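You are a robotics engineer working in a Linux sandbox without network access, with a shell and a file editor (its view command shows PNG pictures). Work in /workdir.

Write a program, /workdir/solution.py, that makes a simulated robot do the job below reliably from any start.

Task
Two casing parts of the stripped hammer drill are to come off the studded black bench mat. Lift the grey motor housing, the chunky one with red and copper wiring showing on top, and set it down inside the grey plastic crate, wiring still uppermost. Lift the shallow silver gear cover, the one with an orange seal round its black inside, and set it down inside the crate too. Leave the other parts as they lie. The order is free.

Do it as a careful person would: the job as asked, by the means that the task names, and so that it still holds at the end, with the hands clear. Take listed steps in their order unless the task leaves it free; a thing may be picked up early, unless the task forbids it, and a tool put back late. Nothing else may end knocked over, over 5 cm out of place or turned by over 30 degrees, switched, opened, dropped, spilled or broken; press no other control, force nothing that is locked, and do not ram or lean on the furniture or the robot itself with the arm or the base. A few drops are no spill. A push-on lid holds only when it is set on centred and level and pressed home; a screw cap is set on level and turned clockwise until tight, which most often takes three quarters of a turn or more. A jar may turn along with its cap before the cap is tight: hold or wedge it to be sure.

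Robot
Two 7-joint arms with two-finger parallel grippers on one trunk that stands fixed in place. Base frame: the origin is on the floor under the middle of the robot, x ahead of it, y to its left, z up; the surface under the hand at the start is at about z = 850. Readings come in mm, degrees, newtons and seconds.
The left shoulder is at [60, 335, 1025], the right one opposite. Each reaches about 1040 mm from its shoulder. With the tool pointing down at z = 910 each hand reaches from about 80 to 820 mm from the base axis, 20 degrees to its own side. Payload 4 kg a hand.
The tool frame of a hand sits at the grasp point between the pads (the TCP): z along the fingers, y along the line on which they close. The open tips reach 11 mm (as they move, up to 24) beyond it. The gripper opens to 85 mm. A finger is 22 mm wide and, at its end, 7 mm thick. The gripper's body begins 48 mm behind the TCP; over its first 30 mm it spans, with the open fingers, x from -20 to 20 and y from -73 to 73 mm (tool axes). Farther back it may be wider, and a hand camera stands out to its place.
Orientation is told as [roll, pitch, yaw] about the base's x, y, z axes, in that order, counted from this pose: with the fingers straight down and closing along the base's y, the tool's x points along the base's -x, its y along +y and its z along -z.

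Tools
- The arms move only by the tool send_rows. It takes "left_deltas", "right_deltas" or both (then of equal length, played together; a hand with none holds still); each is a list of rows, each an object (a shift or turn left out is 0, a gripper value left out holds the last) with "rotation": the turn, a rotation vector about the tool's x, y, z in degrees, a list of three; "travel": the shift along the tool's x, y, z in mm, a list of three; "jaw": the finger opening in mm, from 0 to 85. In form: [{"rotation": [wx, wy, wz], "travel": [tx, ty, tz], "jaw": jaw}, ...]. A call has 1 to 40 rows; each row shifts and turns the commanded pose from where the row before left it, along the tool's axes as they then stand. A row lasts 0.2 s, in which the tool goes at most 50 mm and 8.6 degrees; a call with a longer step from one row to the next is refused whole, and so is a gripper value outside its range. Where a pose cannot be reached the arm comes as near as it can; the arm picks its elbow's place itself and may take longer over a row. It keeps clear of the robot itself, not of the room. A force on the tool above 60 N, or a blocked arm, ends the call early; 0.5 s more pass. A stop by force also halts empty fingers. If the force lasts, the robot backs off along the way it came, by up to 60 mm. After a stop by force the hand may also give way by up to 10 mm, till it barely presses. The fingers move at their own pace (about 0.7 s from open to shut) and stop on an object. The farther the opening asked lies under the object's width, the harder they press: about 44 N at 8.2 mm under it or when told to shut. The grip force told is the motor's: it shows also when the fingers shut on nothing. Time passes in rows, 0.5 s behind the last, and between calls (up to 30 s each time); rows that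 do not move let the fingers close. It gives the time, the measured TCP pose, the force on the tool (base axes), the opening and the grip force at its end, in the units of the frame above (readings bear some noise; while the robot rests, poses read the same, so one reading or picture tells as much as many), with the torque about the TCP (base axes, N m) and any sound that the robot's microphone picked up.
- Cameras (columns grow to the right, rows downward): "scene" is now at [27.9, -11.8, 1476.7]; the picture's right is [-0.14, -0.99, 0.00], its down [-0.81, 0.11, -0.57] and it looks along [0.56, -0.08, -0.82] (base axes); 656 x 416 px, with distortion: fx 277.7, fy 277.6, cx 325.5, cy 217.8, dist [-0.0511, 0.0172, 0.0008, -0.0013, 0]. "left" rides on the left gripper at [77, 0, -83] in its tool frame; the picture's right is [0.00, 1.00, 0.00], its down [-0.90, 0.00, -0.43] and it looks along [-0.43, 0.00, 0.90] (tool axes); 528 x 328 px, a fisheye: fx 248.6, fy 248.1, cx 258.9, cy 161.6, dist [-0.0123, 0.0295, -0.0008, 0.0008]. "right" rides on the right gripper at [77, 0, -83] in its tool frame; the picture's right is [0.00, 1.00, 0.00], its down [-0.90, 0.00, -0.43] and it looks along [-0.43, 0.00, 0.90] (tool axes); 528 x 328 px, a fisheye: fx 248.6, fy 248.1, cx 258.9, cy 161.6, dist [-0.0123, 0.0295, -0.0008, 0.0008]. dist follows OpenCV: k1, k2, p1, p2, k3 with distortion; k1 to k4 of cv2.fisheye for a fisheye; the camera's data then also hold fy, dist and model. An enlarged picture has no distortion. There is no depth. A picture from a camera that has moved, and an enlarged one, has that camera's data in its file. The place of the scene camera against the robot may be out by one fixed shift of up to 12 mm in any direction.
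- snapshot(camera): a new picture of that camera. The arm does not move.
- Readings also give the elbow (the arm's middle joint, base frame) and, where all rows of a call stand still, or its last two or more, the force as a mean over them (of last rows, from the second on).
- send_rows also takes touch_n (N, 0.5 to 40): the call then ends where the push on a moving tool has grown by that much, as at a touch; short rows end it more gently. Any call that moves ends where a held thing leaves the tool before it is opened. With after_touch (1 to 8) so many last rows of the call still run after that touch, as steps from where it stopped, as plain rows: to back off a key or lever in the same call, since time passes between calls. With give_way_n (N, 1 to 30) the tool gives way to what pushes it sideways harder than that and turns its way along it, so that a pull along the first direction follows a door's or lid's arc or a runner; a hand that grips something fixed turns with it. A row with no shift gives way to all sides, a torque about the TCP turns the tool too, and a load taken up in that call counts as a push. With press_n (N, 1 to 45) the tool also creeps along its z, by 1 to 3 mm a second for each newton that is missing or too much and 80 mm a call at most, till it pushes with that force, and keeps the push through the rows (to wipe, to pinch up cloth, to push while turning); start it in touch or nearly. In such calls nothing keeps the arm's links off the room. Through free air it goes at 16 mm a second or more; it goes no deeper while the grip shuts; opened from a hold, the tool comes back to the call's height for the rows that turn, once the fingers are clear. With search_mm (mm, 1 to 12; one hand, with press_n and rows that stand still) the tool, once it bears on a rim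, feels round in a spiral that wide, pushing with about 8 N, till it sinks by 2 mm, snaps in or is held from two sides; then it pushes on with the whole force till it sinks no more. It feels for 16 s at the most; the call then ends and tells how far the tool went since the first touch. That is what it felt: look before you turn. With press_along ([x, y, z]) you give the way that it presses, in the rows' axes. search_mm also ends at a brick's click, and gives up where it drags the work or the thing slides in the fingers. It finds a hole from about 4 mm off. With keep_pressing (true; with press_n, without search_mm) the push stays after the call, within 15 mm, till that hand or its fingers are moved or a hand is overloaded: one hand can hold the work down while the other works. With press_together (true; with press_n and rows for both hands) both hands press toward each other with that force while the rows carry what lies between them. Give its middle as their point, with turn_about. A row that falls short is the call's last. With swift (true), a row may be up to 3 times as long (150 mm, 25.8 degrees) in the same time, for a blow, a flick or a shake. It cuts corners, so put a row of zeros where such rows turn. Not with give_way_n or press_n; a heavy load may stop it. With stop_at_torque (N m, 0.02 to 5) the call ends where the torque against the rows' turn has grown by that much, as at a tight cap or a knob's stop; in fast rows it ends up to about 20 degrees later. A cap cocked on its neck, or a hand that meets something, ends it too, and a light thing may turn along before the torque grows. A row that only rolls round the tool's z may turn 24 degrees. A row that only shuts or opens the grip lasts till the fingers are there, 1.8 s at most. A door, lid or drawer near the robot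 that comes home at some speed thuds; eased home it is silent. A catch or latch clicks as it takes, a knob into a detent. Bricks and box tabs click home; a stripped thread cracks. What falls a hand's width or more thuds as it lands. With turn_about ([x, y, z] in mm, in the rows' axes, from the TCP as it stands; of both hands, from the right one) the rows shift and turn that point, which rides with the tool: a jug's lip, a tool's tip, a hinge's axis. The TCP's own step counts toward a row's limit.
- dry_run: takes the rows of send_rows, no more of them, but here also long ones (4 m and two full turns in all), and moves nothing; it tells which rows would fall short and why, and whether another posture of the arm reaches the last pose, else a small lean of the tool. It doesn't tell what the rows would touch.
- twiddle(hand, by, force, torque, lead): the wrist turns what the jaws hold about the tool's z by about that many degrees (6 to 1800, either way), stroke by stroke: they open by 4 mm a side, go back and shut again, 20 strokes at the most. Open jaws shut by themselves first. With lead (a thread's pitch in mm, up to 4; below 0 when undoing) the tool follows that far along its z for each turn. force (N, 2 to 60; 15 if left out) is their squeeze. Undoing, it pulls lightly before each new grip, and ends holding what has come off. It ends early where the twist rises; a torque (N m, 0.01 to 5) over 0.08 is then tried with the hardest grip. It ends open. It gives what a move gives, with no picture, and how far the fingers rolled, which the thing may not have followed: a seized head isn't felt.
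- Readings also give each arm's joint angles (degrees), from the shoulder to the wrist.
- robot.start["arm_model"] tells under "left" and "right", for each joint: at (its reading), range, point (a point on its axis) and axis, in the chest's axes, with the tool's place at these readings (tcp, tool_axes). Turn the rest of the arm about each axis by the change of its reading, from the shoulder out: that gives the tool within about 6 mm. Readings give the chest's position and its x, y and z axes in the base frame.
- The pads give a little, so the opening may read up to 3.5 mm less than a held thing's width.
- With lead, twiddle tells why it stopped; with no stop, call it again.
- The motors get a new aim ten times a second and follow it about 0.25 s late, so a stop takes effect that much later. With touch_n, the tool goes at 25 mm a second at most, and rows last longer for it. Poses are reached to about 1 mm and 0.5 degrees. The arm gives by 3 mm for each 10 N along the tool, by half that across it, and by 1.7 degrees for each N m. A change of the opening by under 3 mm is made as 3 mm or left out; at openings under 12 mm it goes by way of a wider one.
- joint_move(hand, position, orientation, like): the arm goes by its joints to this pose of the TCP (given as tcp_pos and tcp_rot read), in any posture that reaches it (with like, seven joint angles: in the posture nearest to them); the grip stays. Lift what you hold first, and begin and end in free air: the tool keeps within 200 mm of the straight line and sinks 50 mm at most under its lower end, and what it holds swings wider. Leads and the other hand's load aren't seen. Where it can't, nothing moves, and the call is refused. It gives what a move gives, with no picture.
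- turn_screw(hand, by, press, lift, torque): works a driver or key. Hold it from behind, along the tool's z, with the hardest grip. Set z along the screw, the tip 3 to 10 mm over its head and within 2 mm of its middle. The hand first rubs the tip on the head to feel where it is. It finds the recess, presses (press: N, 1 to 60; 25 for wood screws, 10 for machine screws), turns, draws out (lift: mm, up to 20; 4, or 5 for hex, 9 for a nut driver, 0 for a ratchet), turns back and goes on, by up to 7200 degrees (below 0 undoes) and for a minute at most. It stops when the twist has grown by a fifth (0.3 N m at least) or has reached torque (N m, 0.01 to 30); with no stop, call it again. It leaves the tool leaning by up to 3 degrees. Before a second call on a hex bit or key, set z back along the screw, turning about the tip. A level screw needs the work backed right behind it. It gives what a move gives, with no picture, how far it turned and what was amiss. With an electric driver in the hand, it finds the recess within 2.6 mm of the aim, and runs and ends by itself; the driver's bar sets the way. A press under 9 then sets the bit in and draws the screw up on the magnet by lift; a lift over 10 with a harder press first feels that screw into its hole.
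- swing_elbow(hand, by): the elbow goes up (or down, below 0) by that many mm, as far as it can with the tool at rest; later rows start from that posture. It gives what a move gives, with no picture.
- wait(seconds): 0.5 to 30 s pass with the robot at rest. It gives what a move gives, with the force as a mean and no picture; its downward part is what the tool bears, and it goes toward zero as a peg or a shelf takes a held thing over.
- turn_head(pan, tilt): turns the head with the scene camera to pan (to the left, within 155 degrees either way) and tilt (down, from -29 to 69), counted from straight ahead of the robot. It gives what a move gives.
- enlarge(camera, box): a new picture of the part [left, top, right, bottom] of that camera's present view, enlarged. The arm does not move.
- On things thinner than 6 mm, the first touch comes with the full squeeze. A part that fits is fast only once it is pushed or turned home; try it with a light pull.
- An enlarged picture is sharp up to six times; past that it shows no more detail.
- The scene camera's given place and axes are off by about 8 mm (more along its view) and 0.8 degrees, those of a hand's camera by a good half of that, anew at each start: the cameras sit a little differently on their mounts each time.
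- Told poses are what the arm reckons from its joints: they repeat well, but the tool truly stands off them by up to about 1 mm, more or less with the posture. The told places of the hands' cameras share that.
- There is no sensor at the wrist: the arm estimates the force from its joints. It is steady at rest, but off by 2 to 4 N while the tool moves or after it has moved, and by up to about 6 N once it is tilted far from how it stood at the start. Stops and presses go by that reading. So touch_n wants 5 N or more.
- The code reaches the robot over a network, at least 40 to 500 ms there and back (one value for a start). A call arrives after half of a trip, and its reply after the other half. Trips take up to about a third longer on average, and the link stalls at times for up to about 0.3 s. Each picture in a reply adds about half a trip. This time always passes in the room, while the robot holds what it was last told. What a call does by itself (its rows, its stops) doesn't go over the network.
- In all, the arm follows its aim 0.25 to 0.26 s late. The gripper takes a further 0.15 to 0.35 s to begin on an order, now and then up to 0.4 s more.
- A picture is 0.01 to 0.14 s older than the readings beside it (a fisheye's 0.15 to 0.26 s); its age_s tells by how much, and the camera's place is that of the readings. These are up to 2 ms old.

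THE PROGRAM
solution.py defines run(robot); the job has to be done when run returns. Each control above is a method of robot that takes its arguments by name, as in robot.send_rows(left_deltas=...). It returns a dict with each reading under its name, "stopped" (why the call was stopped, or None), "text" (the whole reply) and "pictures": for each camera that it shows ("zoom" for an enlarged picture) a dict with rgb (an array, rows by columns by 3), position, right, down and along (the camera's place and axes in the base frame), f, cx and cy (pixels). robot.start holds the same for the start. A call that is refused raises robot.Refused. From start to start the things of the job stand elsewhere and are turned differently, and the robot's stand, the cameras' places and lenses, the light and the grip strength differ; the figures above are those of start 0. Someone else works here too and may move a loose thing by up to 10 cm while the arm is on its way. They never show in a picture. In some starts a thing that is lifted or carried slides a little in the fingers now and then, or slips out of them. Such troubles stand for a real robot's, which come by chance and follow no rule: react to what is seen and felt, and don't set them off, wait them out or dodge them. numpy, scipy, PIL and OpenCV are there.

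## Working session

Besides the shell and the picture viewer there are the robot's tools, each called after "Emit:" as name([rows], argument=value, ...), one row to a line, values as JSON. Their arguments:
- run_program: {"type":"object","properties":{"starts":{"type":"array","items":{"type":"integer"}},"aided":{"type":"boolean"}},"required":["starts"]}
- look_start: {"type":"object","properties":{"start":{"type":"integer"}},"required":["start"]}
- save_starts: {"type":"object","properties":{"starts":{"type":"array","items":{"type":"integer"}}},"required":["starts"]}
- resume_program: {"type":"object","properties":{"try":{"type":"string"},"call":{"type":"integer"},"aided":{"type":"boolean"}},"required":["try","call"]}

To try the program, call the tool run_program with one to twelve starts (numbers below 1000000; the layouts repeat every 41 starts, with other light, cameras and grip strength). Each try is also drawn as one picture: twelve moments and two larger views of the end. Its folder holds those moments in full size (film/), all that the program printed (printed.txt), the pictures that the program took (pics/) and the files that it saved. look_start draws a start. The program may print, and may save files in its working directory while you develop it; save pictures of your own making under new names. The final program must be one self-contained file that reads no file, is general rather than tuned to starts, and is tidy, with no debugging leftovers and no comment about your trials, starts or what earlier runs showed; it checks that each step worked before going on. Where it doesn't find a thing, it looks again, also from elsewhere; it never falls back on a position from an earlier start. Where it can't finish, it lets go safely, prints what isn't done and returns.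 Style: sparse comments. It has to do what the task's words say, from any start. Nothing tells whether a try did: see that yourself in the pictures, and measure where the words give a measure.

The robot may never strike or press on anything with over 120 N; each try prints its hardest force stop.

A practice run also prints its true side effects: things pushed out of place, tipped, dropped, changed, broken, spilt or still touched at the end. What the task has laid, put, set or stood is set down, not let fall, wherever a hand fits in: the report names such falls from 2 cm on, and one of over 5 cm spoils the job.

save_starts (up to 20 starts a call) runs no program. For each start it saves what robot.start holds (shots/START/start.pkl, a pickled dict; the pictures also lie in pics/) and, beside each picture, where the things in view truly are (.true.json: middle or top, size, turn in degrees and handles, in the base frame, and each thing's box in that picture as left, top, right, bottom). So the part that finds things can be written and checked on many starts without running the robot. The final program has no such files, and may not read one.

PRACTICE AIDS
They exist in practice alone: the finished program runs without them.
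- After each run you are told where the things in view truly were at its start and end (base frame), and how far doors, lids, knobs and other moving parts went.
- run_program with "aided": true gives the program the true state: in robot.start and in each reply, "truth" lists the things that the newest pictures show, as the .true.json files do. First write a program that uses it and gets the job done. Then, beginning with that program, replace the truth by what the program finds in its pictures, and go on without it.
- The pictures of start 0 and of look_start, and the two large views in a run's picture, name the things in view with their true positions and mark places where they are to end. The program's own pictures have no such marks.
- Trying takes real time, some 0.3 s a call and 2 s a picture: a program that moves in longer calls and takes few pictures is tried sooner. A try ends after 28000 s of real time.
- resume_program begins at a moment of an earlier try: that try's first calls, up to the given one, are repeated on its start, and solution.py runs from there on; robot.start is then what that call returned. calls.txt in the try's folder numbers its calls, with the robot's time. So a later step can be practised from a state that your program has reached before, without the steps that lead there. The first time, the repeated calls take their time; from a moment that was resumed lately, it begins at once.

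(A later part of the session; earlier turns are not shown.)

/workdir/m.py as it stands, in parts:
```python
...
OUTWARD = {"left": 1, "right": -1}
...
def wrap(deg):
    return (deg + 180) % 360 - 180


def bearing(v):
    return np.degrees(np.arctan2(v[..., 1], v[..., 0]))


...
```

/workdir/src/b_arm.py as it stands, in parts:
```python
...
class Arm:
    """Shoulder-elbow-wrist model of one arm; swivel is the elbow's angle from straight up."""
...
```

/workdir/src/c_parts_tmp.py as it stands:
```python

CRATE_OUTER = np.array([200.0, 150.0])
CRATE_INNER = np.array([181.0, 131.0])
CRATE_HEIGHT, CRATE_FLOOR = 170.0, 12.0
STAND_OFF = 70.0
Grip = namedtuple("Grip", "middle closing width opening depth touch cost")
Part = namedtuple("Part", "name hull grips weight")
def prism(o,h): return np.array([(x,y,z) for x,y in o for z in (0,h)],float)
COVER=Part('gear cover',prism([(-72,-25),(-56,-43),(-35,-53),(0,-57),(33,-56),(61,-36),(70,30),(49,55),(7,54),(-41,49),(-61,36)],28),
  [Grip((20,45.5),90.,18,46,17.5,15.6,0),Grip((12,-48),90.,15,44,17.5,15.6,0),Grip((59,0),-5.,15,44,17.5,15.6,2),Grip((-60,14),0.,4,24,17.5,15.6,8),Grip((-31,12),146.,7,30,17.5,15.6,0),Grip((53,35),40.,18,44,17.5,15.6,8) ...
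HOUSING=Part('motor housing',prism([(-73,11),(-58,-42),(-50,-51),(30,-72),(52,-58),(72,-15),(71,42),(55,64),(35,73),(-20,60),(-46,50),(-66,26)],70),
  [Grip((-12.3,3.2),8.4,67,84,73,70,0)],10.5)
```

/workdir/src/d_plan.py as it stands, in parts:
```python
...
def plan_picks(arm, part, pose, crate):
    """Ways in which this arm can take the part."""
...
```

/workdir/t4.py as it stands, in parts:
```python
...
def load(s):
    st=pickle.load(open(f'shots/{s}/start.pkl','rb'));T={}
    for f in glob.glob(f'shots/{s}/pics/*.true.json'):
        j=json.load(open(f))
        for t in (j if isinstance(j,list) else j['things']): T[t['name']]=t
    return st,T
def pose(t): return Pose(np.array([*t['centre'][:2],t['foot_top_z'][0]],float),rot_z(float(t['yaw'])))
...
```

```bash
cd /workdir/src; cat d_plan.py e_rig.py f_dbg.py
```

```text
# ---------------------------------------------------------------- planning

COMPASS = rot_z(np.arange(0.0, 360, 15))[..., 0]
Pick = namedtuple("Pick", "arm grip tool swivel tilt score")


def wall_distance(crate, points):
    local = crate.local(points)
    inside = (CRATE_INNER - abs(local[..., :2])).min(-1)
    outside = np.linalg.norm(np.maximum(abs(local[..., :2]) - CRATE_OUTER, 0), axis=-1)
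    return np.hypot(np.maximum(np.maximum(inside, outside), 0),
                    np.maximum(local[..., 2] - CRATE_HEIGHT, 0))


def hand_clearance(tool, opening, crate):
    spheres = hand_spheres(opening)
    return (wall_distance(crate, tool.carry(spheres[:, :3])) - spheres[:, 3]).min(-1)


def extent(part, pose):
    """How far the part's outline reaches in each compass direction."""
    return (pose.carry(part.hull) @ COMPASS.T).max(-2)


def gaps(first, second):
    """Gaps between two sets of convex outlines, given by their extents."""
    facing = np.roll(second, len(COMPASS) // 2, -1)
    widest = np.full((len(first), len(second)), -np.inf)
    for k in range(len(COMPASS)):
        widest = np.maximum(widest, -first[:, None, k] - facing[None, :, k])
    return widest


def grip_pose(grip, side, tilt):
    """Tool pose in the part's frame, with the fingers' lowest corners just short of the grip's middle."""
    azimuth = grip.closing + 90.0 * side
    axes = leaning(azimuth, tilt)
    corner = np.array([*grip.middle, grip.depth]) - 3 * rot_z(azimuth)[:, 0]
    return Pose(corner - axes @ [-11, 0, tip_reach(grip.width)], axes)


def backed_off(tool, distance):
    return tool.shifted(-distance * tool.axes[..., 2])


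def plan_picks(arm, part, pose, crate):
    """Ways in which this arm can take the part."""
    picks = []
    for grip in part.grips:
        for side in (1, -1):
            for tilt in np.arange(10.0, 56, 3):
                tool = pose.then(grip_pose(grip, side, tilt))
                run = [tool, backed_off(tool, STAND_OFF), tool.shifted(30 * UP)]
                if min(arm.spare_reach(t) for t in run) < 5:
                    continue
                swivel, margin = arm.best_posture(run, crate, part.weight)
                margin = min(margin, *(hand_clearance(t, grip.opening, crate) for t in run))
                if margin > 8:
                    score = min(margin, 30) - 0.8 * max(tilt - 22, 0) - 0.1 * abs(swivel) - grip.cost
                    picks.append(Pick(arm, grip, tool, swivel, tilt, score))
    return picks


def over_crate(part, tool, in_hand, crate):
    """The tool raised until the part that it holds clears the crate's rim."""
    lowest = tool.then(in_hand).carry(part.hull)[..., 2].min(-1)
    return tool.shifted((crate.pos[2] + CRATE_HEIGHT + 40 - lowest)[..., None] * UP)


Spots = namedtuple("Spots", "tool swivel margin extent")


def plan_spots(arm, part, in_hand, opening, crate):
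    """Workable ways to set the held part on the crate's floor, with their margins."""
    x, y, yaw = (a.ravel() for a in np.meshgrid(np.arange(-120.0, 121, 10), np.arange(-70.0, 71, 10),
                                                np.arange(0.0, 360, 10)))
    local = Pose(np.stack([x, y, np.full_like(x, CRATE_FLOOR)], -1), rot_z(yaw))
    margin = (CRATE_INNER - abs(local.carry(part.hull)[..., :2]).max(-2)).min(-1)
    rest = crate.then(local)
    tool = rest.then(in_hand.inverse())
    askew = abs(wrap(bearing(tool.axes[..., 2]) - bearing(tool.pos - arm.shoulder)))
    keep = (margin > 4) & (askew < 120) & (arm.spare_reach(tool) > 3)
    rest, tool, margin = rest.pick(keep), tool.pick(keep), margin[keep]
    margin = np.minimum(margin, hand_clearance(tool, opening, crate))
    keep = margin > 4
    rest, tool, margin = rest.pick(keep), tool.pick(keep), margin[keep]
    swivel, ease = arm.best_posture([tool, over_crate(part, tool, in_hand, crate)], crate, part.weight)
    margin = np.minimum(margin, ease)
    keep = np.argsort(-margin)[:(margin > 4).sum()]
    return Spots(tool.pick(keep), swivel[keep], margin[keep], extent(part, rest.pick(keep)))


def choose_spot(spots, others):
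    """Index and margin of the spot that leaves most room beside one of the other spots."""
    if not len(spots.margin):
        raise Trouble("no room to set it down in the crate")
    total = spots.margin
    if others is not None and len(others.margin):
        some = slice(None, None, len(others.margin) // 1000 + 1)
        room = np.minimum(gaps(spots.extent, others.extent[some]), others.margin[some])
        total = np.minimum(total, room.max(1))
    best = np.argmax(total + 0.1 * np.minimum(spots.margin, 40) - 0.05 * abs(spots.swivel))
    return best, total[best]


def choose_pick(arms, part, pose, crate, others):
    """The pick that is easiest both to make and to set down, with its spots in the crate."""
    best = None
    picks = [pick for arm in arms for pick in plan_picks(arm, part, pose, crate)]
    for pick in sorted(picks, key=lambda p: -p.score):
        if best is not None and pick.score + 25 <= best[0]:
            break
        spots = plan_spots(pick.arm, part, pick.tool.inverse().then(pose), pick.grip.opening, crate)
        margin = choose_spot(spots, others)[1] if len(spots.margin) else 0
        if margin > 4 and (best is None or pick.score + min(margin, 25) > best[0]):
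            best = pick.score + min(margin, 25), pick, spots
    if best is None:
        raise Trouble("no grip is within reach")
    return best[1:]


def plan_route(arm, joints, goal, swivel, crate, opening, load):
    """Joint postures that lead to the goal past bench and crate; load is points held in the tool."""
    start = arm.forward(joints)[2]
    last = arm.inverse(goal, swivel)
    ends = [t.pos - arm.shoulder for t in (start, goal)]
    turn = [bearing(e) for e in ends]
    radius = [np.hypot(*e[:2]) for e in ends]
    askew = [wrap(bearing(t.axes[:, 0] + t.axes[:, 2]) - a) for t, a in zip((start, goal), turn)]
    tilt = [180 - t.tilt for t in (start, goal)]
    lowest = min(start.pos[2], goal.pos[2])
    best = None
    for legs, rise in ((1, 0), (2, 0), (3, 0), (2, 70), (4, 0), (3, 90), (4, 160)):
        stops = [joints]
        for t in np.arange(1, legs) / legs:
            a, r, s, k, z = (v[0] + t * (v[1] - v[0])
                             for v in (turn, radius, askew, tilt, (ends[0][2], ends[1][2])))
            tool = Pose(arm.shoulder + rot_z(a) @ [r, 0, z + rise], leaning(a + s, k))
            stops.append(arm.inverse(within_reach(arm, tool), t * swivel))
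        stops.append(last)
        path = np.concatenate([np.linspace(a, b, 12) for a, b in zip(stops, stops[1:])])
        tools = arm.forward(path)[2]
        room = tools.pos[:, 2] - min(lowest - 40, MAT_Z + 140)
        if crate is not None:
            room = np.minimum(room, hand_clearance(tools, opening, crate))
        if load is not None:
            room = np.minimum(room, wall_distance(crate, tools.carry(load)).min(-1))
            room = np.minimum(room, 50 - 4 * abs(180 - tools.tilt - np.linspace(*tilt, len(path))))
        if best is None or room.min() > best[0]:
            best = room.min(), stops[1:]
        if best[0] > min(20, room[0] - 4, room[-1] - 4):
            break
    if best[0] < 3:
        raise Trouble("no clear way for the arm")
    return best[1]


def within_reach(arm, tool, spare=12):
    """The tool pose, drawn toward the shoulder as far as the arm's length demands."""
    inward = unit((arm.shoulder - tool.pos + arm.hand * tool.axes[:, 2]) * [1, 1, 0])
    for _ in range(100):
        if arm.spare_reach(tool) >= spare:
            break
        tool = tool.shifted(3 * inward)
    return tool


# ---------------------------------------------------------------- moving

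class Rig:
    """The robot's controls, in terms of poses."""

    def __init__(self, robot):
        self.robot = robot
        self.now = dict(robot.start)
        self.arms = {hand: Arm(robot.start, hand) for hand in OUTWARD}

    def call(self, control, **arguments):
        try:
            reply = getattr(self.robot, control)(**arguments)
        except self.robot.Refused as why:
            raise Trouble(f"{control} was refused: {why}") from None
        self.now.update(reply)
        DEBUG(self, control, arguments, reply)
        return reply

    def tool(self, hand):
        axes = Rotation.from_euler("xyz", self.now[f"{hand}_tcp_rot"], degrees=True).as_matrix()
        return Pose(np.array(self.now[f"{hand}_tcp_pos"]), axes @ FINGERS_DOWN)

    def opening(self, hand):
        return self.now[f"{hand}_grip_width"]

    def line(self, hand, *goals, step=25.0, jaw=None, **options):
        """Straight moves through the goals; gives the reason of an early stop, or None."""
        rows, at = [], self.tool(hand)
        for goal in goals:
            shift = goal.pos - at.pos
            turn = Rotation.from_matrix(at.axes.T @ goal.axes).as_rotvec(degrees=True)
            count = int(max(np.linalg.norm(shift) / step, np.linalg.norm(turn) / 5)) + 1
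            for i in range(count):
                axes = at.axes @ rot_vec(turn * i / count)
                rows.append({"travel": (shift @ axes / count).tolist(), "rotation": (turn / count).tolist()})
            at = goal
        if jaw is not None:
            rows[0]["jaw"] = float(jaw)
        for i in range(0, len(rows), 40):
            stopped = self.call("send_rows", **{f"{hand}_deltas": rows[i:i + 40]}, **options)["stopped"]
            if stopped:
                return stopped
        return None

    def jaws(self, hand, opening):
        self.call("send_rows", **{f"{hand}_deltas": [{"jaw": float(opening)}]})

    def swing(self, hand, tool, joints):
        angles = Rotation.from_matrix(tool.axes @ FINGERS_DOWN).as_euler("xyz", degrees=True)
        stopped = self.call("joint_move", hand=hand, position=tool.pos.tolist(),
                            orientation=angles.tolist(), like=joints.tolist())["stopped"]
        if stopped:
            raise Trouble(stopped)

    def travel(self, hand, goal, swivel, crate, load=None):
        arm = self.arms[hand]
        joints = np.array(self.now[f"{hand}_joint angles"])
        for stop in plan_route(arm, joints, goal, swivel, crate, self.opening(hand), load):
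            self.swing(hand, arm.forward(stop)[2], stop)

    def side_pose(self, hand):
        azimuth = 62.0 * OUTWARD[hand]
        pos = self.arms[hand].shoulder + rot_z(azimuth) @ [480, 0, 190]
        return Pose(pos, leaning(azimuth, 15.0))

    def picture(self, camera):
        return self.call("snapshot", camera=camera)["pictures"][camera]

import pickle
VERB=0;LOG=[];TRUTH={};PICS=[]
def DEBUG(rig,control,a,r):
    for t in r.get('truth') or []: TRUTH[t['name']]=t
    h=a.get('hand') or ('left' if 'left_deltas' in a else 'right' if 'right_deltas' in a else None)
    n=rig.now
    if h and ((r["stopped"] and "as was asked" not in r["stopped"]) or VERB): print(n["time_s"],control,h,n[h+'_tcp_pos'],n[h+'_tcp_rot'],'F',n[h+'_force'],n[h+'_moment'],'w',n[h+'_grip_width'],n[h+'_grip_force'],'q',np.round(n[h+'_joint angles']).astype(int).tolist(),r['stopped'] or '',[l for l in r['text'].split('\n') if 'sound' in l or 'heard' in l] or '')
    for c,p in (r.get('pictures') or {}).items():
        PICS.append((c,a.get('camera'),p,{k:v for k,v in n.items() if k not in('pictures','truth','text','arm_model')},{k:TRUTH.get(k) for k in('motor housing','gear cover','finished-work crate')}))
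        if VERB: print(n["time_s"],control,c,[(t['name'][:5],t['centre'],t['yaw'],t['tilt']) for t in r.get('truth') or [] if t['name'] in('motor housing','gear cover','finished-work crate')])
def truth(n):
    t=TRUTH[n];return Pose(np.array([*t['centre'][:2],t['foot_top_z'][0]]),rot_z(t['yaw']))
def project(c,P):
    d=P-c['position'];x,y,z=d@c['right'],d@c['down'],d@c['along']
    if c.get('model')=='fisheye':
        r=np.hypot(x,y);g=np.arctan2(r,z)/r;return np.array([x*g*c['f']+c['cx'],y*g*c['f']+c['cy']])
    return np.array([x/z*c['f']+c['cx'],y/z*c['f']+c['cy']])
def zoom(rig,cam,c,P,mm):
    u,v=project(c,P);h=mm*c['f']/np.linalg.norm(P-c['position']);H,W=c['rgb'].shape[:2]
    rig.call('enlarge',camera=cam,box=[int(max(u-h,0)),int(max(v-h,0)),int(min(u+h,W)),int(min(v+h,H))])
def run(robot):
    try: run2(robot)
    finally: pickle.dump(PICS,open('pics.pkl','wb'))
```

```bash
cd /workdir/src; cat f_aided.py; echo ------; cat f_exp.py; echo -----; cat f_exp_c.py; echo ----; cat ../t4.py; cat ../mont.py; cat ../lib.py
```

```text
import pickle
LOG=[];TRUTH={};PICS=[]
def DEBUG(rig,control,a,r):
    for t in r.get('truth') or []: TRUTH[t['name']]=t
    h=a.get('hand') or ('left' if 'left_deltas' in a else 'right' if 'right_deltas' in a else None)
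    n=rig.now
    if h: print(n['time_s'],control,h,n[h+'_tcp_pos'],n[h+'_tcp_rot'],'F',n[h+'_force'],n[h+'_moment'],'w',n[h+'_grip_width'],n[h+'_grip_force'],'q',np.round(n[h+'_joint angles']).astype(int).tolist(),r['stopped'] or '',[l for l in r['text'].split('\n') if 'sound' in l or 'heard' in l] or '')
    for c,p in (r.get('pictures') or {}).items():
        PICS.append((c,a.get('camera'),p,{k:v for k,v in n.items() if k not in('pictures','truth','text','arm_model')},{k:TRUTH.get(k) for k in('motor housing','gear cover','finished-work crate')}))
        print(n['time_s'],control,c,[(t['name'][:5],t['centre'],t['yaw'],t['tilt']) for t in r.get('truth') or [] if t['name'] in('motor housing','gear cover','finished-work crate')])
def truth(n):
    t=TRUTH[n];return Pose(np.array([*t['centre'][:2],t['foot_top_z'][0]]),rot_z(t['yaw']))
def project(c,P):
    d=P-c['position'];x,y,z=d@c['right'],d@c['down'],d@c['along']
    if c.get('model')=='fisheye':
        r=np.hypot(x,y);g=np.arctan2(r,z)/r;return np.array([x*g*c['f']+c['cx'],y*g*c['f']+c['cy']])
    return np.array([x/z*c['f']+c['cx'],y/z*c['f']+c['cy']])
def zoom(rig,cam,c,P,mm):
    u,v=project(c,P);h=mm*c['f']/np.linalg.norm(P-c['position']);H,W=c['rgb'].shape[:2]
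    rig.call('enlarge',camera=cam,box=[int(max(u-h,0)),int(max(v-h,0)),int(min(u+h,W)),int(min(v+h,H))])
def run(robot):
    try: run2(robot)
    finally: pickle.dump(PICS,open('pics.pkl','wb'))
def run2(robot):
    rig=Rig(robot)
    for t in robot.start['truth']: TRUTH[t['name']]=t
    for h in OUTWARD:
        t=rig.tool(h);rig.line(h,t.shifted(max(1170-t.pos[2],1)*UP),step=45)
        g=rig.side_pose(h);rig.swing(h,g,rig.arms[h].inverse(g))
    rig.call('turn_head',pan=-8,tilt=52)
    sc=rig.picture('scene')
    for part in (COVER,HOUSING): zoom(rig,'scene',sc,truth(part.name).pos+30*UP,130)
    other=choose_pick(rig.arms.values(),HOUSING,truth(HOUSING.name),truth('finished-work crate'),None)[1]
    for part,h in ((COVER,'right'),(HOUSING,'left')):
        crate=truth('finished-work crate');arm=choose_pick(rig.arms.values(),part,truth(part.name),crate,other)[0].arm;h=arm.name
        for attempt in range(3):
            pk=choose_pick([arm],part,truth(part.name),crate,other)[0];print('pick',pk.grip,pk.tilt,pk.swivel,pk.score)
            g=pk.grip
            view=within_reach(arm,backed_off(pk.tool,STAND_OFF).shifted(50*UP))
            rig.travel(h,view,pk.swivel,crate)
            c=rig.picture(h)
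            p0=truth(part.name)
            pk=choose_pick([arm],part,p0,crate,other)[0];g=pk.grip
            rig.travel(h,backed_off(pk.tool,STAND_OFF),pk.swivel,crate)
            c=rig.picture(h);zoom(rig,h,c,p0.pos+50*UP,110)
            rig.line(h,backed_off(pk.tool,18),jaw=g.opening)
            c=rig.picture(h)
            p1=truth(part.name)
            if np.linalg.norm(p1.pos-p0.pos)>3:
                print('MOVED');rig.line(h,view);continue
            st=rig.line(h,backed_off(pk.tool,-14),step=2,touch_n=6)
            t=rig.tool(h);corner=t.pos+t.axes@[-11,0,tip_reach(g.opening)];print('corner',p1.local(corner))
            tool=pk.tool.shifted(UP*np.clip(corner[2]-p1.pos[2]-g.touch,-2,2))
            rig.line(h,tool)
            rig.jaws(h,0)
            rig.picture(h)
            in_hand=rig.tool(h).inverse().then(truth(part.name))
            up=within_reach(arm,over_crate(part,tool,in_hand,crate))
            st=rig.line(h,tool.shifted(30*UP),step=8)
            rig.picture(h)
            st=st or rig.line(h,up)
            rig.picture(h)
            if st or rig.opening(h)<g.width-6:
                print('LOST');rig.line(h,up,jaw=85);rig.picture(h);rig.picture('scene');continue
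            spots=plan_spots(arm,part,in_hand,g.opening,crate)
            i,m=choose_spot(spots,other);print('spot',m,spots.margin[i],spots.swivel[i],len(spots.margin))
            down=spots.tool.pick(i);above=over_crate(part,down,in_hand,crate)
            try: rig.travel(h,above,spots.swivel[i],crate,in_hand.carry(part.hull))
            except Trouble as e:
                print('LOST',e);rig.jaws(h,85);rig.picture(h);rig.picture('scene');continue
            rig.picture(h);rig.picture('scene')
            st=rig.line(h,down.shifted(15*UP))
            rig.picture(h)
            st=rig.line(h,down.shifted(-10*UP),step=2,touch_n=6)
            rig.picture(h)
            rig.jaws(h,g.opening)
            rig.line(h,rig.tool(h).shifted(30*UP),above)
            rig.picture(h)
            other=Spots(None,None,np.array([99.]),extent(part,truth(part.name))[None])
            break
        rig.travel(h,rig.side_pose(h),0.,crate)
        rig.picture('scene')
------
def run2(robot):
    rig=Rig(robot)
    for t in robot.start['truth']: TRUTH[t['name']]=t
    h='left';arm=rig.arms[h];N='motor housing';p=truth(N)
    pk=max(plan_picks(arm,HOUSING,p,truth('finished-work crate')),key=lambda p:p.score)
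    tilt=min(pk.tilt,50);az=84-max(tilt-30,0)*.35
    axes=leaning(az,tilt)
    def at(z,w,fw=0.5): return p.then(Pose(np.array([-4.8,8.6,z])+fw*rot_z(az)[:,0]-axes@[-11,0,tip_reach(w)],axes))
    def corner():
        w=rig.opening(h);return p.local(rig.tool(h).carry(np.array([[-11,0,tip_reach(w)]])))[0].round(1)
    v=at(120,60);rig.swing(h,v,arm.inverse(v,pk.swivel));rig.picture(h)
    for attempt in range(4):
        p=truth(N)
        rig.line(h,at(100,60),jaw=60)
        if np.linalg.norm(truth(N).pos-p.pos)>3: print('MOVED');continue
        rig.line(h,at(80,60),step=10)
        rig.line(h,at(55,60),step=2,touch_n=6);c0=corner()
        rig.line(h,at(c0[2]-4,52));rig.jaws(h,0)
        print('tilt',tilt,'touch',c0,corner(),rig.opening(h),rig.now['left_grip_force'],rig.now['left_force'])
        st=rig.line(h,at(c0[2]+32,52),step=8);rig.call('wait',seconds=.5)
        if not st and rig.opening(h)>46 and TRUTH[N]['centre'][2]>905: break
        print('lost in lift',rig.opening(h));rig.jaws(h,60)
    out=[];dist=36
    def rel():
        t=TRUTH[N];T=rig.tool(h);w=rig.opening(h);c=T.carry(np.array([[-11,0,tip_reach(w)]]))[0]
        o=(round(dist),round(float(np.linalg.norm(c-t['centre'])),1),t['tilt'],w)
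        if not out or abs(o[3]-out[-1][3])>.11 or abs(o[1]-out[-1][1])>1.4: out.append(o)
        return w>46
    rel();a=rig.tool(h);a=Pose(a.pos+[-50,0,80],a.axes);b=a.shifted(np.array([-100.,0,0]))
    for k in range(13):
        g=(a,b)[k%2];dist+=np.linalg.norm(g.pos-rig.tool(h).pos)
        rig.line(h,g,step=20)
        if not rel(): break
    print(round(dist),out)
-----
def run2(robot):
    rig=Rig(robot)
    for t in robot.start['truth']: TRUTH[t['name']]=t
    h='right';arm=rig.arms[h];N='gear cover';p=truth(N);cr=truth('finished-work crate')
    pk=max(plan_picks(arm,COVER,p,cr),key=lambda p:p.score);g=pk.grip
    out=[]
    def rel(tag):
        t=TRUTH[N];T=rig.tool(h)
        out.append((*T.local(np.array(t['centre'],float)).round().astype(int).tolist(),t['tilt'],rig.opening(h)))
        return rig.opening(h)>1.5
    def corners():
        t=rig.tool(h);w=rig.opening(h)
        print('corners',p.local(t.carry(np.array([[-11,s*w/2,tip_reach(w)] for s in(1,-1)]))).round(1).tolist(),w,rig.now[h+'_grip_force'])
    t=rig.tool(h);rig.line(h,t.shifted(max(1170-t.pos[2],1)*UP),step=45)
    v=within_reach(arm,backed_off(pk.tool,70).shifted(40*UP));rig.travel(h,v,pk.swivel,cr);rig.picture(h)
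    for d in (90,70,50,30,15):
        rig.line(h,backed_off(pk.tool,d),jaw=g.opening,step=15)
        if np.linalg.norm(truth(N).pos-p.pos)>3:
            print('MOVED',d,rig.tool(h).pos,p.pos,truth(N).pos);rig.call('wait',seconds=1);p=truth(N);print(p.pos);pk=max(plan_picks(arm,COVER,p,cr),key=lambda p:p.score);g=pk.grip
            rig.line(h,rig.tool(h).shifted(30*UP));rig.travel(h,backed_off(pk.tool,70),pk.swivel,cr)
    rig.line(h,backed_off(pk.tool,10),jaw=g.opening,step=15)
    rig.line(h,backed_off(pk.tool,-10),step=2,touch_n=6);corners()
    t=rig.tool(h);z=p.local(t.carry(np.array([[-11,0,tip_reach(rig.opening(h))]])))[0,2]
    rig.line(h,pk.tool.shifted(UP*np.clip(z+1-g.depth,-3,2)))
    rig.jaws(h,0);corners();rel(0)
    rig.line(h,rig.tool(h).shifted(30*UP),step=8);rel('lift')
    rig.line(h,within_reach(arm,backed_off(rig.tool(h),40).shifted(40*UP)),step=15);rel('up')
    a=rig.tool(h);b=a.shifted(np.array([-20.,0,100]))
    for k in range(14):
        rig.line(h,(b,a)[k%2],step=20)
        if not rel(k): break
    print(g,pk.tilt,len(out),out,TRUTH[N]['centre'])
----
from m import *
import json,pickle,glob
def load(s):
    st=pickle.load(open(f'shots/{s}/start.pkl','rb'));T={}
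    for f in glob.glob(f'shots/{s}/pics/*.true.json'):
        j=json.load(open(f))
        for t in (j if isinstance(j,list) else j['things']): T[t['name']]=t
    return st,T
def pose(t): return Pose(np.array([*t['centre'][:2],t['foot_top_z'][0]],float),rot_z(float(t['yaw'])))
if __name__=='__main__':
  for s in range(40):
    if s==20: continue
    st,T=load(s)
    if 'motor housing' not in T or 'finished-work crate' not in T: print(s,'-');continue
    arms=[Arm(st,h) for h in OUTWARD];p=pose(T['motor housing']);cr=pose(T['finished-work crate'])
    try:
        pk,sp=choose_pick(arms,HOUSING,p,cr,None)
        print(s,p.pos,pk.arm.name,pk.tilt,pk.swivel,round(pk.score,1),round(float(pk.arm.shoulder_torque(pk.arm.inverse(pk.tool,pk.swivel),10.5)),1),len(sp.margin),sp.margin[0].round(1))
    except Trouble as e: print(s,p.pos,e)
import cv2,sys,numpy as np
def mont(ims,cols,out=None,scale=1):
    ims=[cv2.imread(i) if isinstance(i,str) else i for i in ims]
    ims=[cv2.cvtColor(i,cv2.COLOR_GRAY2BGR) if i.ndim==2 else i for i in ims]
    if scale!=1: ims=[cv2.resize(i,None,fx=scale,fy=scale,interpolation=cv2.INTER_CUBIC if scale>1 else cv2.INTER_AREA) for i in ims]
    rows=[]
    W=max(i.shape[1] for i in ims)
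    for k in range(0,len(ims),cols):
        g=ims[k:k+cols];H=max(i.shape[0] for i in g)
        r=np.zeros((H,W*cols,3),np.uint8)
        for j,i in enumerate(g): r[:i.shape[0],j*W:j*W+i.shape[1]]=i
        rows.append(r)
    m=np.vstack(rows)
    if out: cv2.imwrite(out,m)
    return m
if __name__=='__main__': mont(sys.argv[4:],int(sys.argv[2]),sys.argv[1],float(sys.argv[3]))
import numpy as np, cv2, pickle
from scipy.spatial.transform import Rotation as Rot
R0=np.diag([-1.,1,-1])
def rpy2R(r): return Rot.from_euler('xyz',r,degrees=True).as_matrix()@R0
def R2rpy(R): return Rot.from_matrix(R@R0.T).as_euler('xyz',degrees=True)
def tool(az,tilt,roll):
    # fingers lean outward by tilt toward azimuth az; roll about tool z
    return (Rot.from_euler('z',az,degrees=True)*Rot.from_euler('y',-tilt,degrees=True)).as_matrix()@R0@Rot.from_euler('z',roll,degrees=True).as_matrix()
def rows_to(p0,Ra,p1,Rb,step=45,turn=8,jaw=None):
    rv=Rot.from_matrix(Ra.T@Rb).as_rotvec()
    n=int(max(1,np.ceil(np.linalg.norm(p1-p0)/step),np.ceil(np.degrees(np.linalg.norm(rv))/turn)))
    rows=[];R=Ra.copy()
    for i in range(n):
        r={'travel':(R.T@(p1-p0)/n).tolist(),'rotation':np.degrees(rv/n).tolist()}
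        if jaw is not None: r['jaw']=jaw
        rows.append(r);R=R@Rot.from_rotvec(rv/n).as_matrix()
    return rows
class Bot:
    def __init__(s,robot): s.r=robot;s.last=robot.start;s.log=[]
    def pose(s,h): return np.array(s.last[h+'_tcp_pos']),rpy2R(s.last[h+'_tcp_rot'])
    def go(s,h,p,R,jaw=None,step=45,**k):
        rows=rows_to(*s.pose(h),np.array(p,float),R,step=step,jaw=jaw)
        for i in range(0,len(rows),40):
            s.last=s.r.send_rows(**{h+'_deltas':rows[i:i+40]},**k)
        print('go',h,np.round(p,1),R2rpy(R).round(1),'->',s.last[h+'_tcp_pos'],s.last[h+'_tcp_rot'],s.last['stopped'],s.last[h+'_joint angles'],list(s.last.get('pictures',{})))
        return s.last
    def jm(s,h,p,R,**k):
        s.last=s.r.joint_move(hand=h,position=[float(v) for v in p],orientation=R2rpy(R).tolist(),**k)
        print('jm',h,np.round(p,1),R2rpy(R).round(1),'->',s.last[h+'_tcp_pos'],s.last[h+'_tcp_rot'],s.last['stopped'],s.last[h+'_joint angles'])
        return s.last
def project(c,P):
    P=np.asarray(P,float);d=P-c['position']
    x=d@c['right'];y=d@c['down'];z=d@c['along']
    m=c.get('model');k=c.get('dist')
    if m=='fisheye':
        r=np.hypot(x,y)+1e-9;t=np.arctan2(r,z);t2=t*t
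        g=t*(1+t2*(k[0]+t2*(k[1]+t2*(k[2]+t2*k[3]))))/r
        u,v=x*g,y*g
    else:
        u,v=x/z,y/z
        if k is not None:
            r2=u*u+v*v;g=1+r2*(k[0]+r2*(k[1]+r2*k[4]))
            u,v=u*g+2*k[2]*u*v+k[3]*(r2+2*u*u),v*g+k[2]*(r2+2*v*v)+2*k[3]*u*v
    return np.stack([c['f']*u+c['cx'],c.get('fy',c['f'])*v+c['cy']],-1)
CAMP=np.array([77.,0,-83]);CAML=np.array([-0.43,0,0.903]);CAML/=np.linalg.norm(CAML)
def view_pose(target,dist,az,lean,side=0,roll=180):
    R=Rot.from_euler('z',az,degrees=True).as_matrix()@Rot.from_euler('x',side,degrees=True).as_matrix()@tool(0,lean+(25.4 if roll==180 else -25.4),roll)
    cam=np.array(target)-dist*(R@CAML)
    return cam-R@CAMP,R
def zoom(robot,h,c,P,half):
    u,v=project(c,P)
    return robot.enlarge(camera=h,box=[int(u-half),int(v-half),int(u+half),int(v+half)])
def unit(v): return v/np.linalg.norm(v,axis=-1,keepdims=True)
def rotz(a):
    a=np.radians(a);c,s,o=np.cos(a),np.sin(a),np.zeros_like(a)
    return np.stack([np.stack([c,-s,o],-1),np.stack([s,c,o],-1),np.stack([o,o,o+1],-1)],-2)
def roty(a):
    a=np.radians(a);c,s,o=np.cos(a),np.sin(a),np.zeros_like(a)
    return np.stack([np.stack([c,o,s],-1),np.stack([o,o+1,o],-1),np.stack([-s,o,c],-1)],-2)
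class Arm:
    def __init__(s,start,h):
        m=start['arm_model'][h];P=np.array(m['point'])+start['chest position']
        s.S=np.array([P[0,0],P[0,1],P[1,2]])
        s.a=np.linalg.norm(P[3]-P[1]);s.b=np.linalg.norm(P[5]-P[3]);s.c=np.linalg.norm(np.array(m['tcp'])-m['point'][5])
        k=m['axis'][0][2];s.sg=np.array([k,1,-k,1,-k,1,-k]).round()
        s.T0=np.eye(3);s.T0=s.fk(np.array(m['at']))[3].T@np.array(m['tool_axes']).T
        s.range=np.array(m['range'])
    def fk(s,q):
        q=q*s.sg
        A=rotz(q[...,0])@roty(q[...,1]);B=A@rotz(q[...,2])@roty(q[...,3]);C=B@rotz(q[...,4])@roty(q[...,5])@rotz(q[...,6])
        E=s.S+s.a*A[...,2];W=E+s.b*B[...,2]
        return E,W,W+s.c*C[...,2],C@s.T0
    def ik(s,p,R,sw):
        sw=np.radians(np.asarray(sw,float))[...,None]
        W=p-s.c*R[...,2];d=np.linalg.norm(W-s.S,axis=-1,keepdims=True);u=(W-s.S)/d
        t=(s.a**2-s.b**2+d*d)/(2*d);r=np.sqrt(np.maximum(s.a**2-t*t,1))
        side=unit(np.cross([0,0,1.],u));up=np.cross(u,side)
        e=unit(t*u+r*(np.cos(sw)*up+np.sin(sw)*side));f=unit(W-s.S-s.a*e)
        def ang(v): return np.degrees(np.arctan2(v[...,1],v[...,0])),np.degrees(np.arccos(np.clip(v[...,2],-1,1)))
        q1,q2=ang(e);A=rotz(q1)@roty(q2)
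        q3,q4=ang(np.einsum('...ji,...j->...i',A,f));B=A@rotz(q3)@roty(q4)
        C=B.swapaxes(-1,-2)@R@s.T0.T
        q5,q6=ang(C[...,2]);D=(rotz(q5)@roty(q6)).swapaxes(-1,-2)@C
        q7=np.degrees(np.arctan2(D[...,1,0],D[...,0,0]))
        return np.stack([q1,q2,q3,q4,q5,q6,q7],-1)*s.sg,s.a+s.b-d[...,0]
def reach(w): return 11+(np.sqrt(57.15**2-(w/2-4.9)**2)-43.04)*13/14.1
```

View /workdir/start0/pics/000_scene.png

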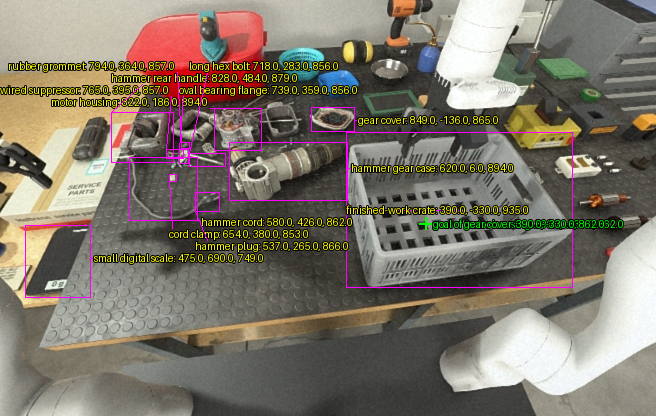

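View /workdir/v/hm_c.png

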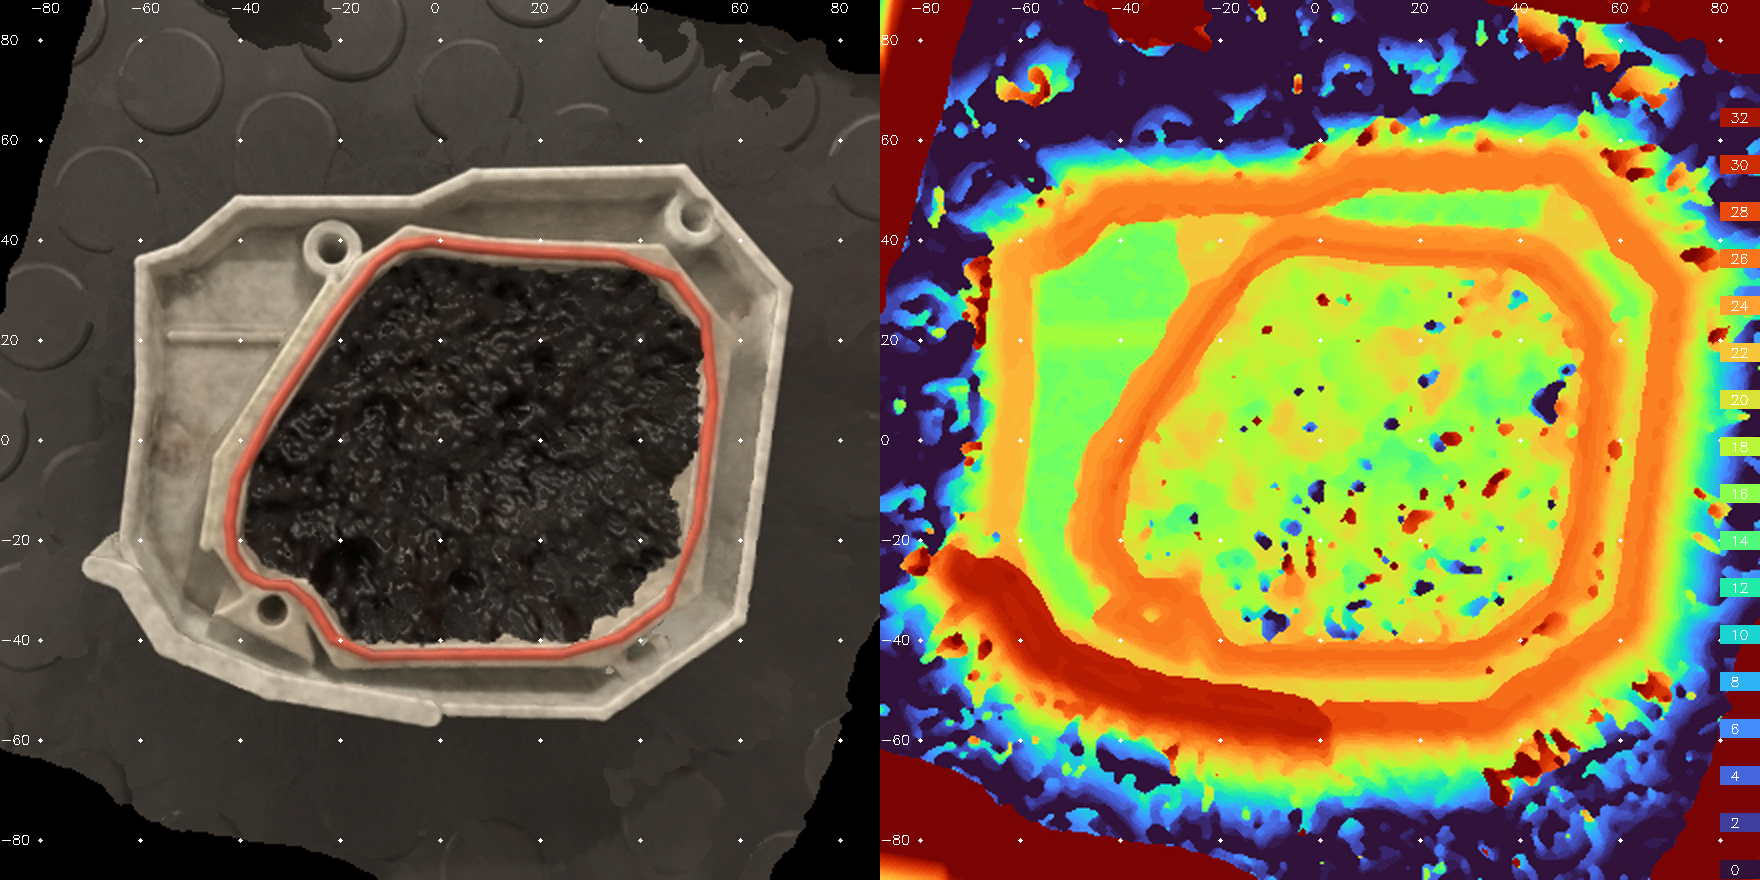

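View /workdir/v/hm_h.png

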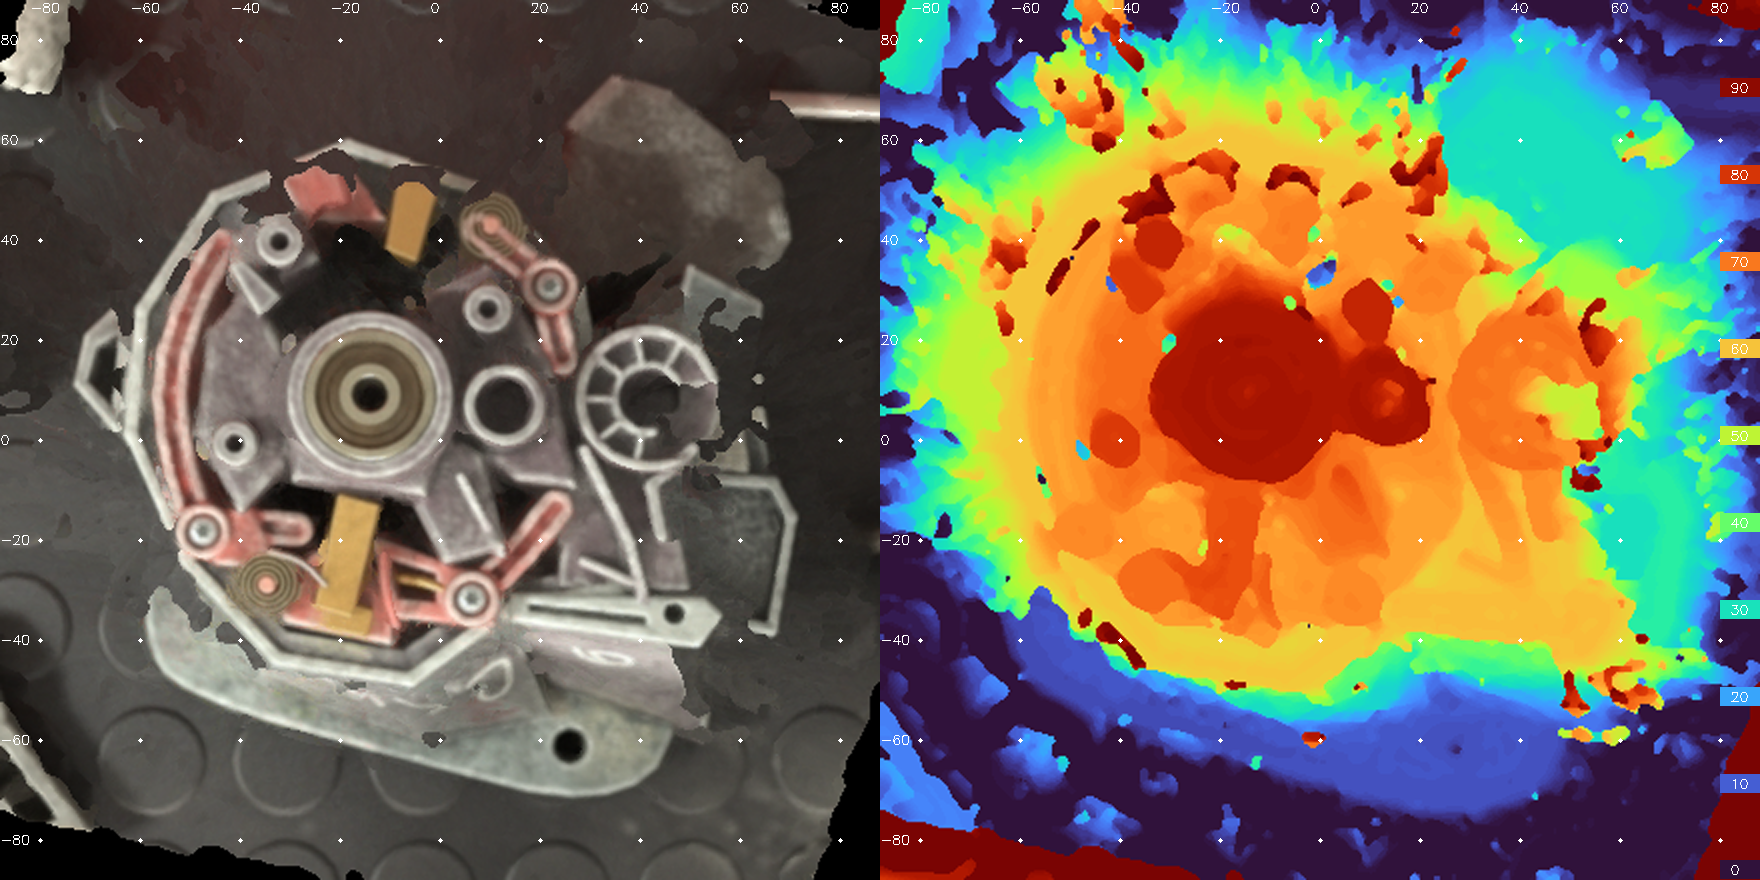

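```bash
cd /workdir; cat src/a_head.py src/c_parts_tmp.py src/b_arm.py src/d_plan.py > m.py; cat > t5.py <<'E'
from t4 import *
for s in range(40):
    if s==20: continue
    st,T=load(s)
    if 'gear cover' not in T or 'finished-work crate' not in T: print(s,'-',list(T)[:3]);continue
    arms=[Arm(st,h) for h in OUTWARD];p=pose(T['gear cover']);cr=pose(T['finished-work crate'])
    out=[]
    for g in (Grip((-31,12),146.,7,30,17.5,15.6,0),Grip((20,39),86.,7,14,17.5,15.6,0),Grip((54,-4),-5.,7,14,17.5,15.6,0)):
        pk=[k for a in arms for k in plan_picks(a,COVER._replace(grips=[g]),p,cr)]
        if pk: k=min(pk,key=lambda k:k.tilt);out.append(f'{k.arm.name[0]}{k.tilt:.0f}')
        else: out.append('--')
    d=p.pos-arms[1].shoulder
    print(s,p.pos[:2],'yaw',round(float(p.yaw)),'D',round(np.hypot(*d[:2])),'reach az in part',round(float(wrap(bearing(d)-p.yaw))),out, 'frame',[t['centre'][:2] for n,t in T.items() if 'motor cover' in n])
print(arms[1].upper,arms[1].fore,arms[1].hand,arms[1].shoulder)
E
python3 t5.py
```

```text
0 [ 849. -136.] yaw -120 D 813 reach az in part 134 ['--', 'r34', 'r22'] frame []
1 [ 924. -123.] yaw 95 D 888 reach az in part -82 ['r43', '--', 'r40'] frame []
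2 [778. -46.] yaw -90 D 772 reach az in part 112 ['l22', '--', 'r13'] frame []
3 [ 790. -147.] yaw 29 D 752 reach az in part -15 ['r19', 'r13', 'l49'] frame []
4 [ 848. -142.] yaw -87 D 810 reach az in part 100 ['l40', '--', 'r19'] frame []
5 [ 906. -124.] yaw -172 D 871 reach az in part -174 ['--', 'r28', '--'] frame []
6 [ 885. -127.] yaw 30 D 849 reach az in part -16 ['--', 'r31', '--'] frame []
7 [828. -46.] yaw -90 D 819 reach az in part 110 ['l28', '--', 'r22'] frame []
8 [928. -97.] yaw 70 D 899 reach az in part -55 ['--', '--', '--'] frame []
9 [ 914. -141.] yaw -165 D 875 reach az in part 177 ['--', 'r28', '--'] frame []
10 [901. -85.] yaw -82 D 876 reach az in part 98 ['l46', '--', 'r34'] frame []
11 [ 884. -133.] yaw 71 D 847 reach az in part -58 ['l55', '--', 'l49'] frame []
12 [ 783. -191.] yaw 115 D 736 reach az in part -104 ['r10', 'r10', 'r10'] frame []
13 [ 921. -174.] yaw 86 D 875 reach az in part -76 ['r49', '--', 'r40'] frame []
14 [ 839. -176.] yaw 105 D 794 reach az in part -94 ['r19', 'l55', 'r19'] frame []
15 [ 828. -146.] yaw -90 D 790 reach az in part 103 ['r34', '--', 'r16'] frame []
16 [828. -96.] yaw -90 D 803 reach az in part 107 ['l31', '--', 'r19'] frame []
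17 [896. -57.] yaw 176 D 879 reach az in part -158 ['r55', 'r31', '--'] frame []
18 [ 813. -118.] yaw 10 D 782 reach az in part 6 ['r19', 'r22', '--'] frame []
19 [ 947. -132.] yaw -84 D 909 reach az in part 97 ['--', '--', 'r37'] frame []
21 [ 843. -140.] yaw 177 D 806 reach az in part -163 ['r40', 'r16', '--'] frame []
22 [ 861. -137.] yaw -3 D 824 reach az in part 17 ['r25', 'r31', '--'] frame []
23 [ 863. -105.] yaw 5 D 834 reach az in part 11 ['r28', 'r31', '--'] frame []
24 [ 954. -136.] yaw -97 D 915 reach az in part 109 ['--', '--', 'r40'] frame []
25 [812. -98.] yaw -140 D 787 reach az in part 157 ['--', 'r19', 'l28'] frame []
26 [849. -90.] yaw -139 D 825 reach az in part 156 ['--', 'r25', 'l34'] frame []
27 [ 850. -136.] yaw 88 D 814 reach az in part -74 ['r28', '--', 'r28'] frame []
28 [841. -76.] yaw 101 D 821 reach az in part -83 ['r25', 'l52', 'r25'] frame [[875.0, 87.0]]
29 [ 897. -142.] yaw -150 D 858 reach az in part 163 ['--', 'r28', '--'] frame []
30 [ 883. -138.] yaw -44 D 845 reach az in part 57 ['r25', '--', 'r40'] frame []
31 [ 907. -137.] yaw 166 D 869 reach az in part -153 ['r43', 'r28', 'r46'] frame []
32 [ 860. -137.] yaw 163 D 823 reach az in part -149 ['r31', 'r19', 'r25'] frame []
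33 [ 813. -198.] yaw 87 D 764 reach az in part -77 ['r13', 'r25', 'r19'] frame []
34 [ 890. -137.] yaw -78 D 852 reach az in part 91 ['r40', '--', 'r28'] frame []
35 [ 782. -186.] yaw -169 D 736 reach az in part -180 ['--', 'r25', 'l43'] frame []
36 [ 930. -117.] yaw -175 D 896 reach az in part -171 ['--', 'r34', '--'] frame []
37 [ 882. -174.] yaw 174 D 837 reach az in part -163 ['r43', 'r22', '--'] frame []
38 [ 828. -145.] yaw -73 D 790 reach az in part 87 ['r25', '--', 'r19'] frame []
39 [ 867. -141.] yaw -94 D 829 reach az in part 107 ['l49', '--', 'r22'] frame []
420.8398270126059 314.48351308136967 309.5005492725336 [  60.  -330.  1024.9]
```

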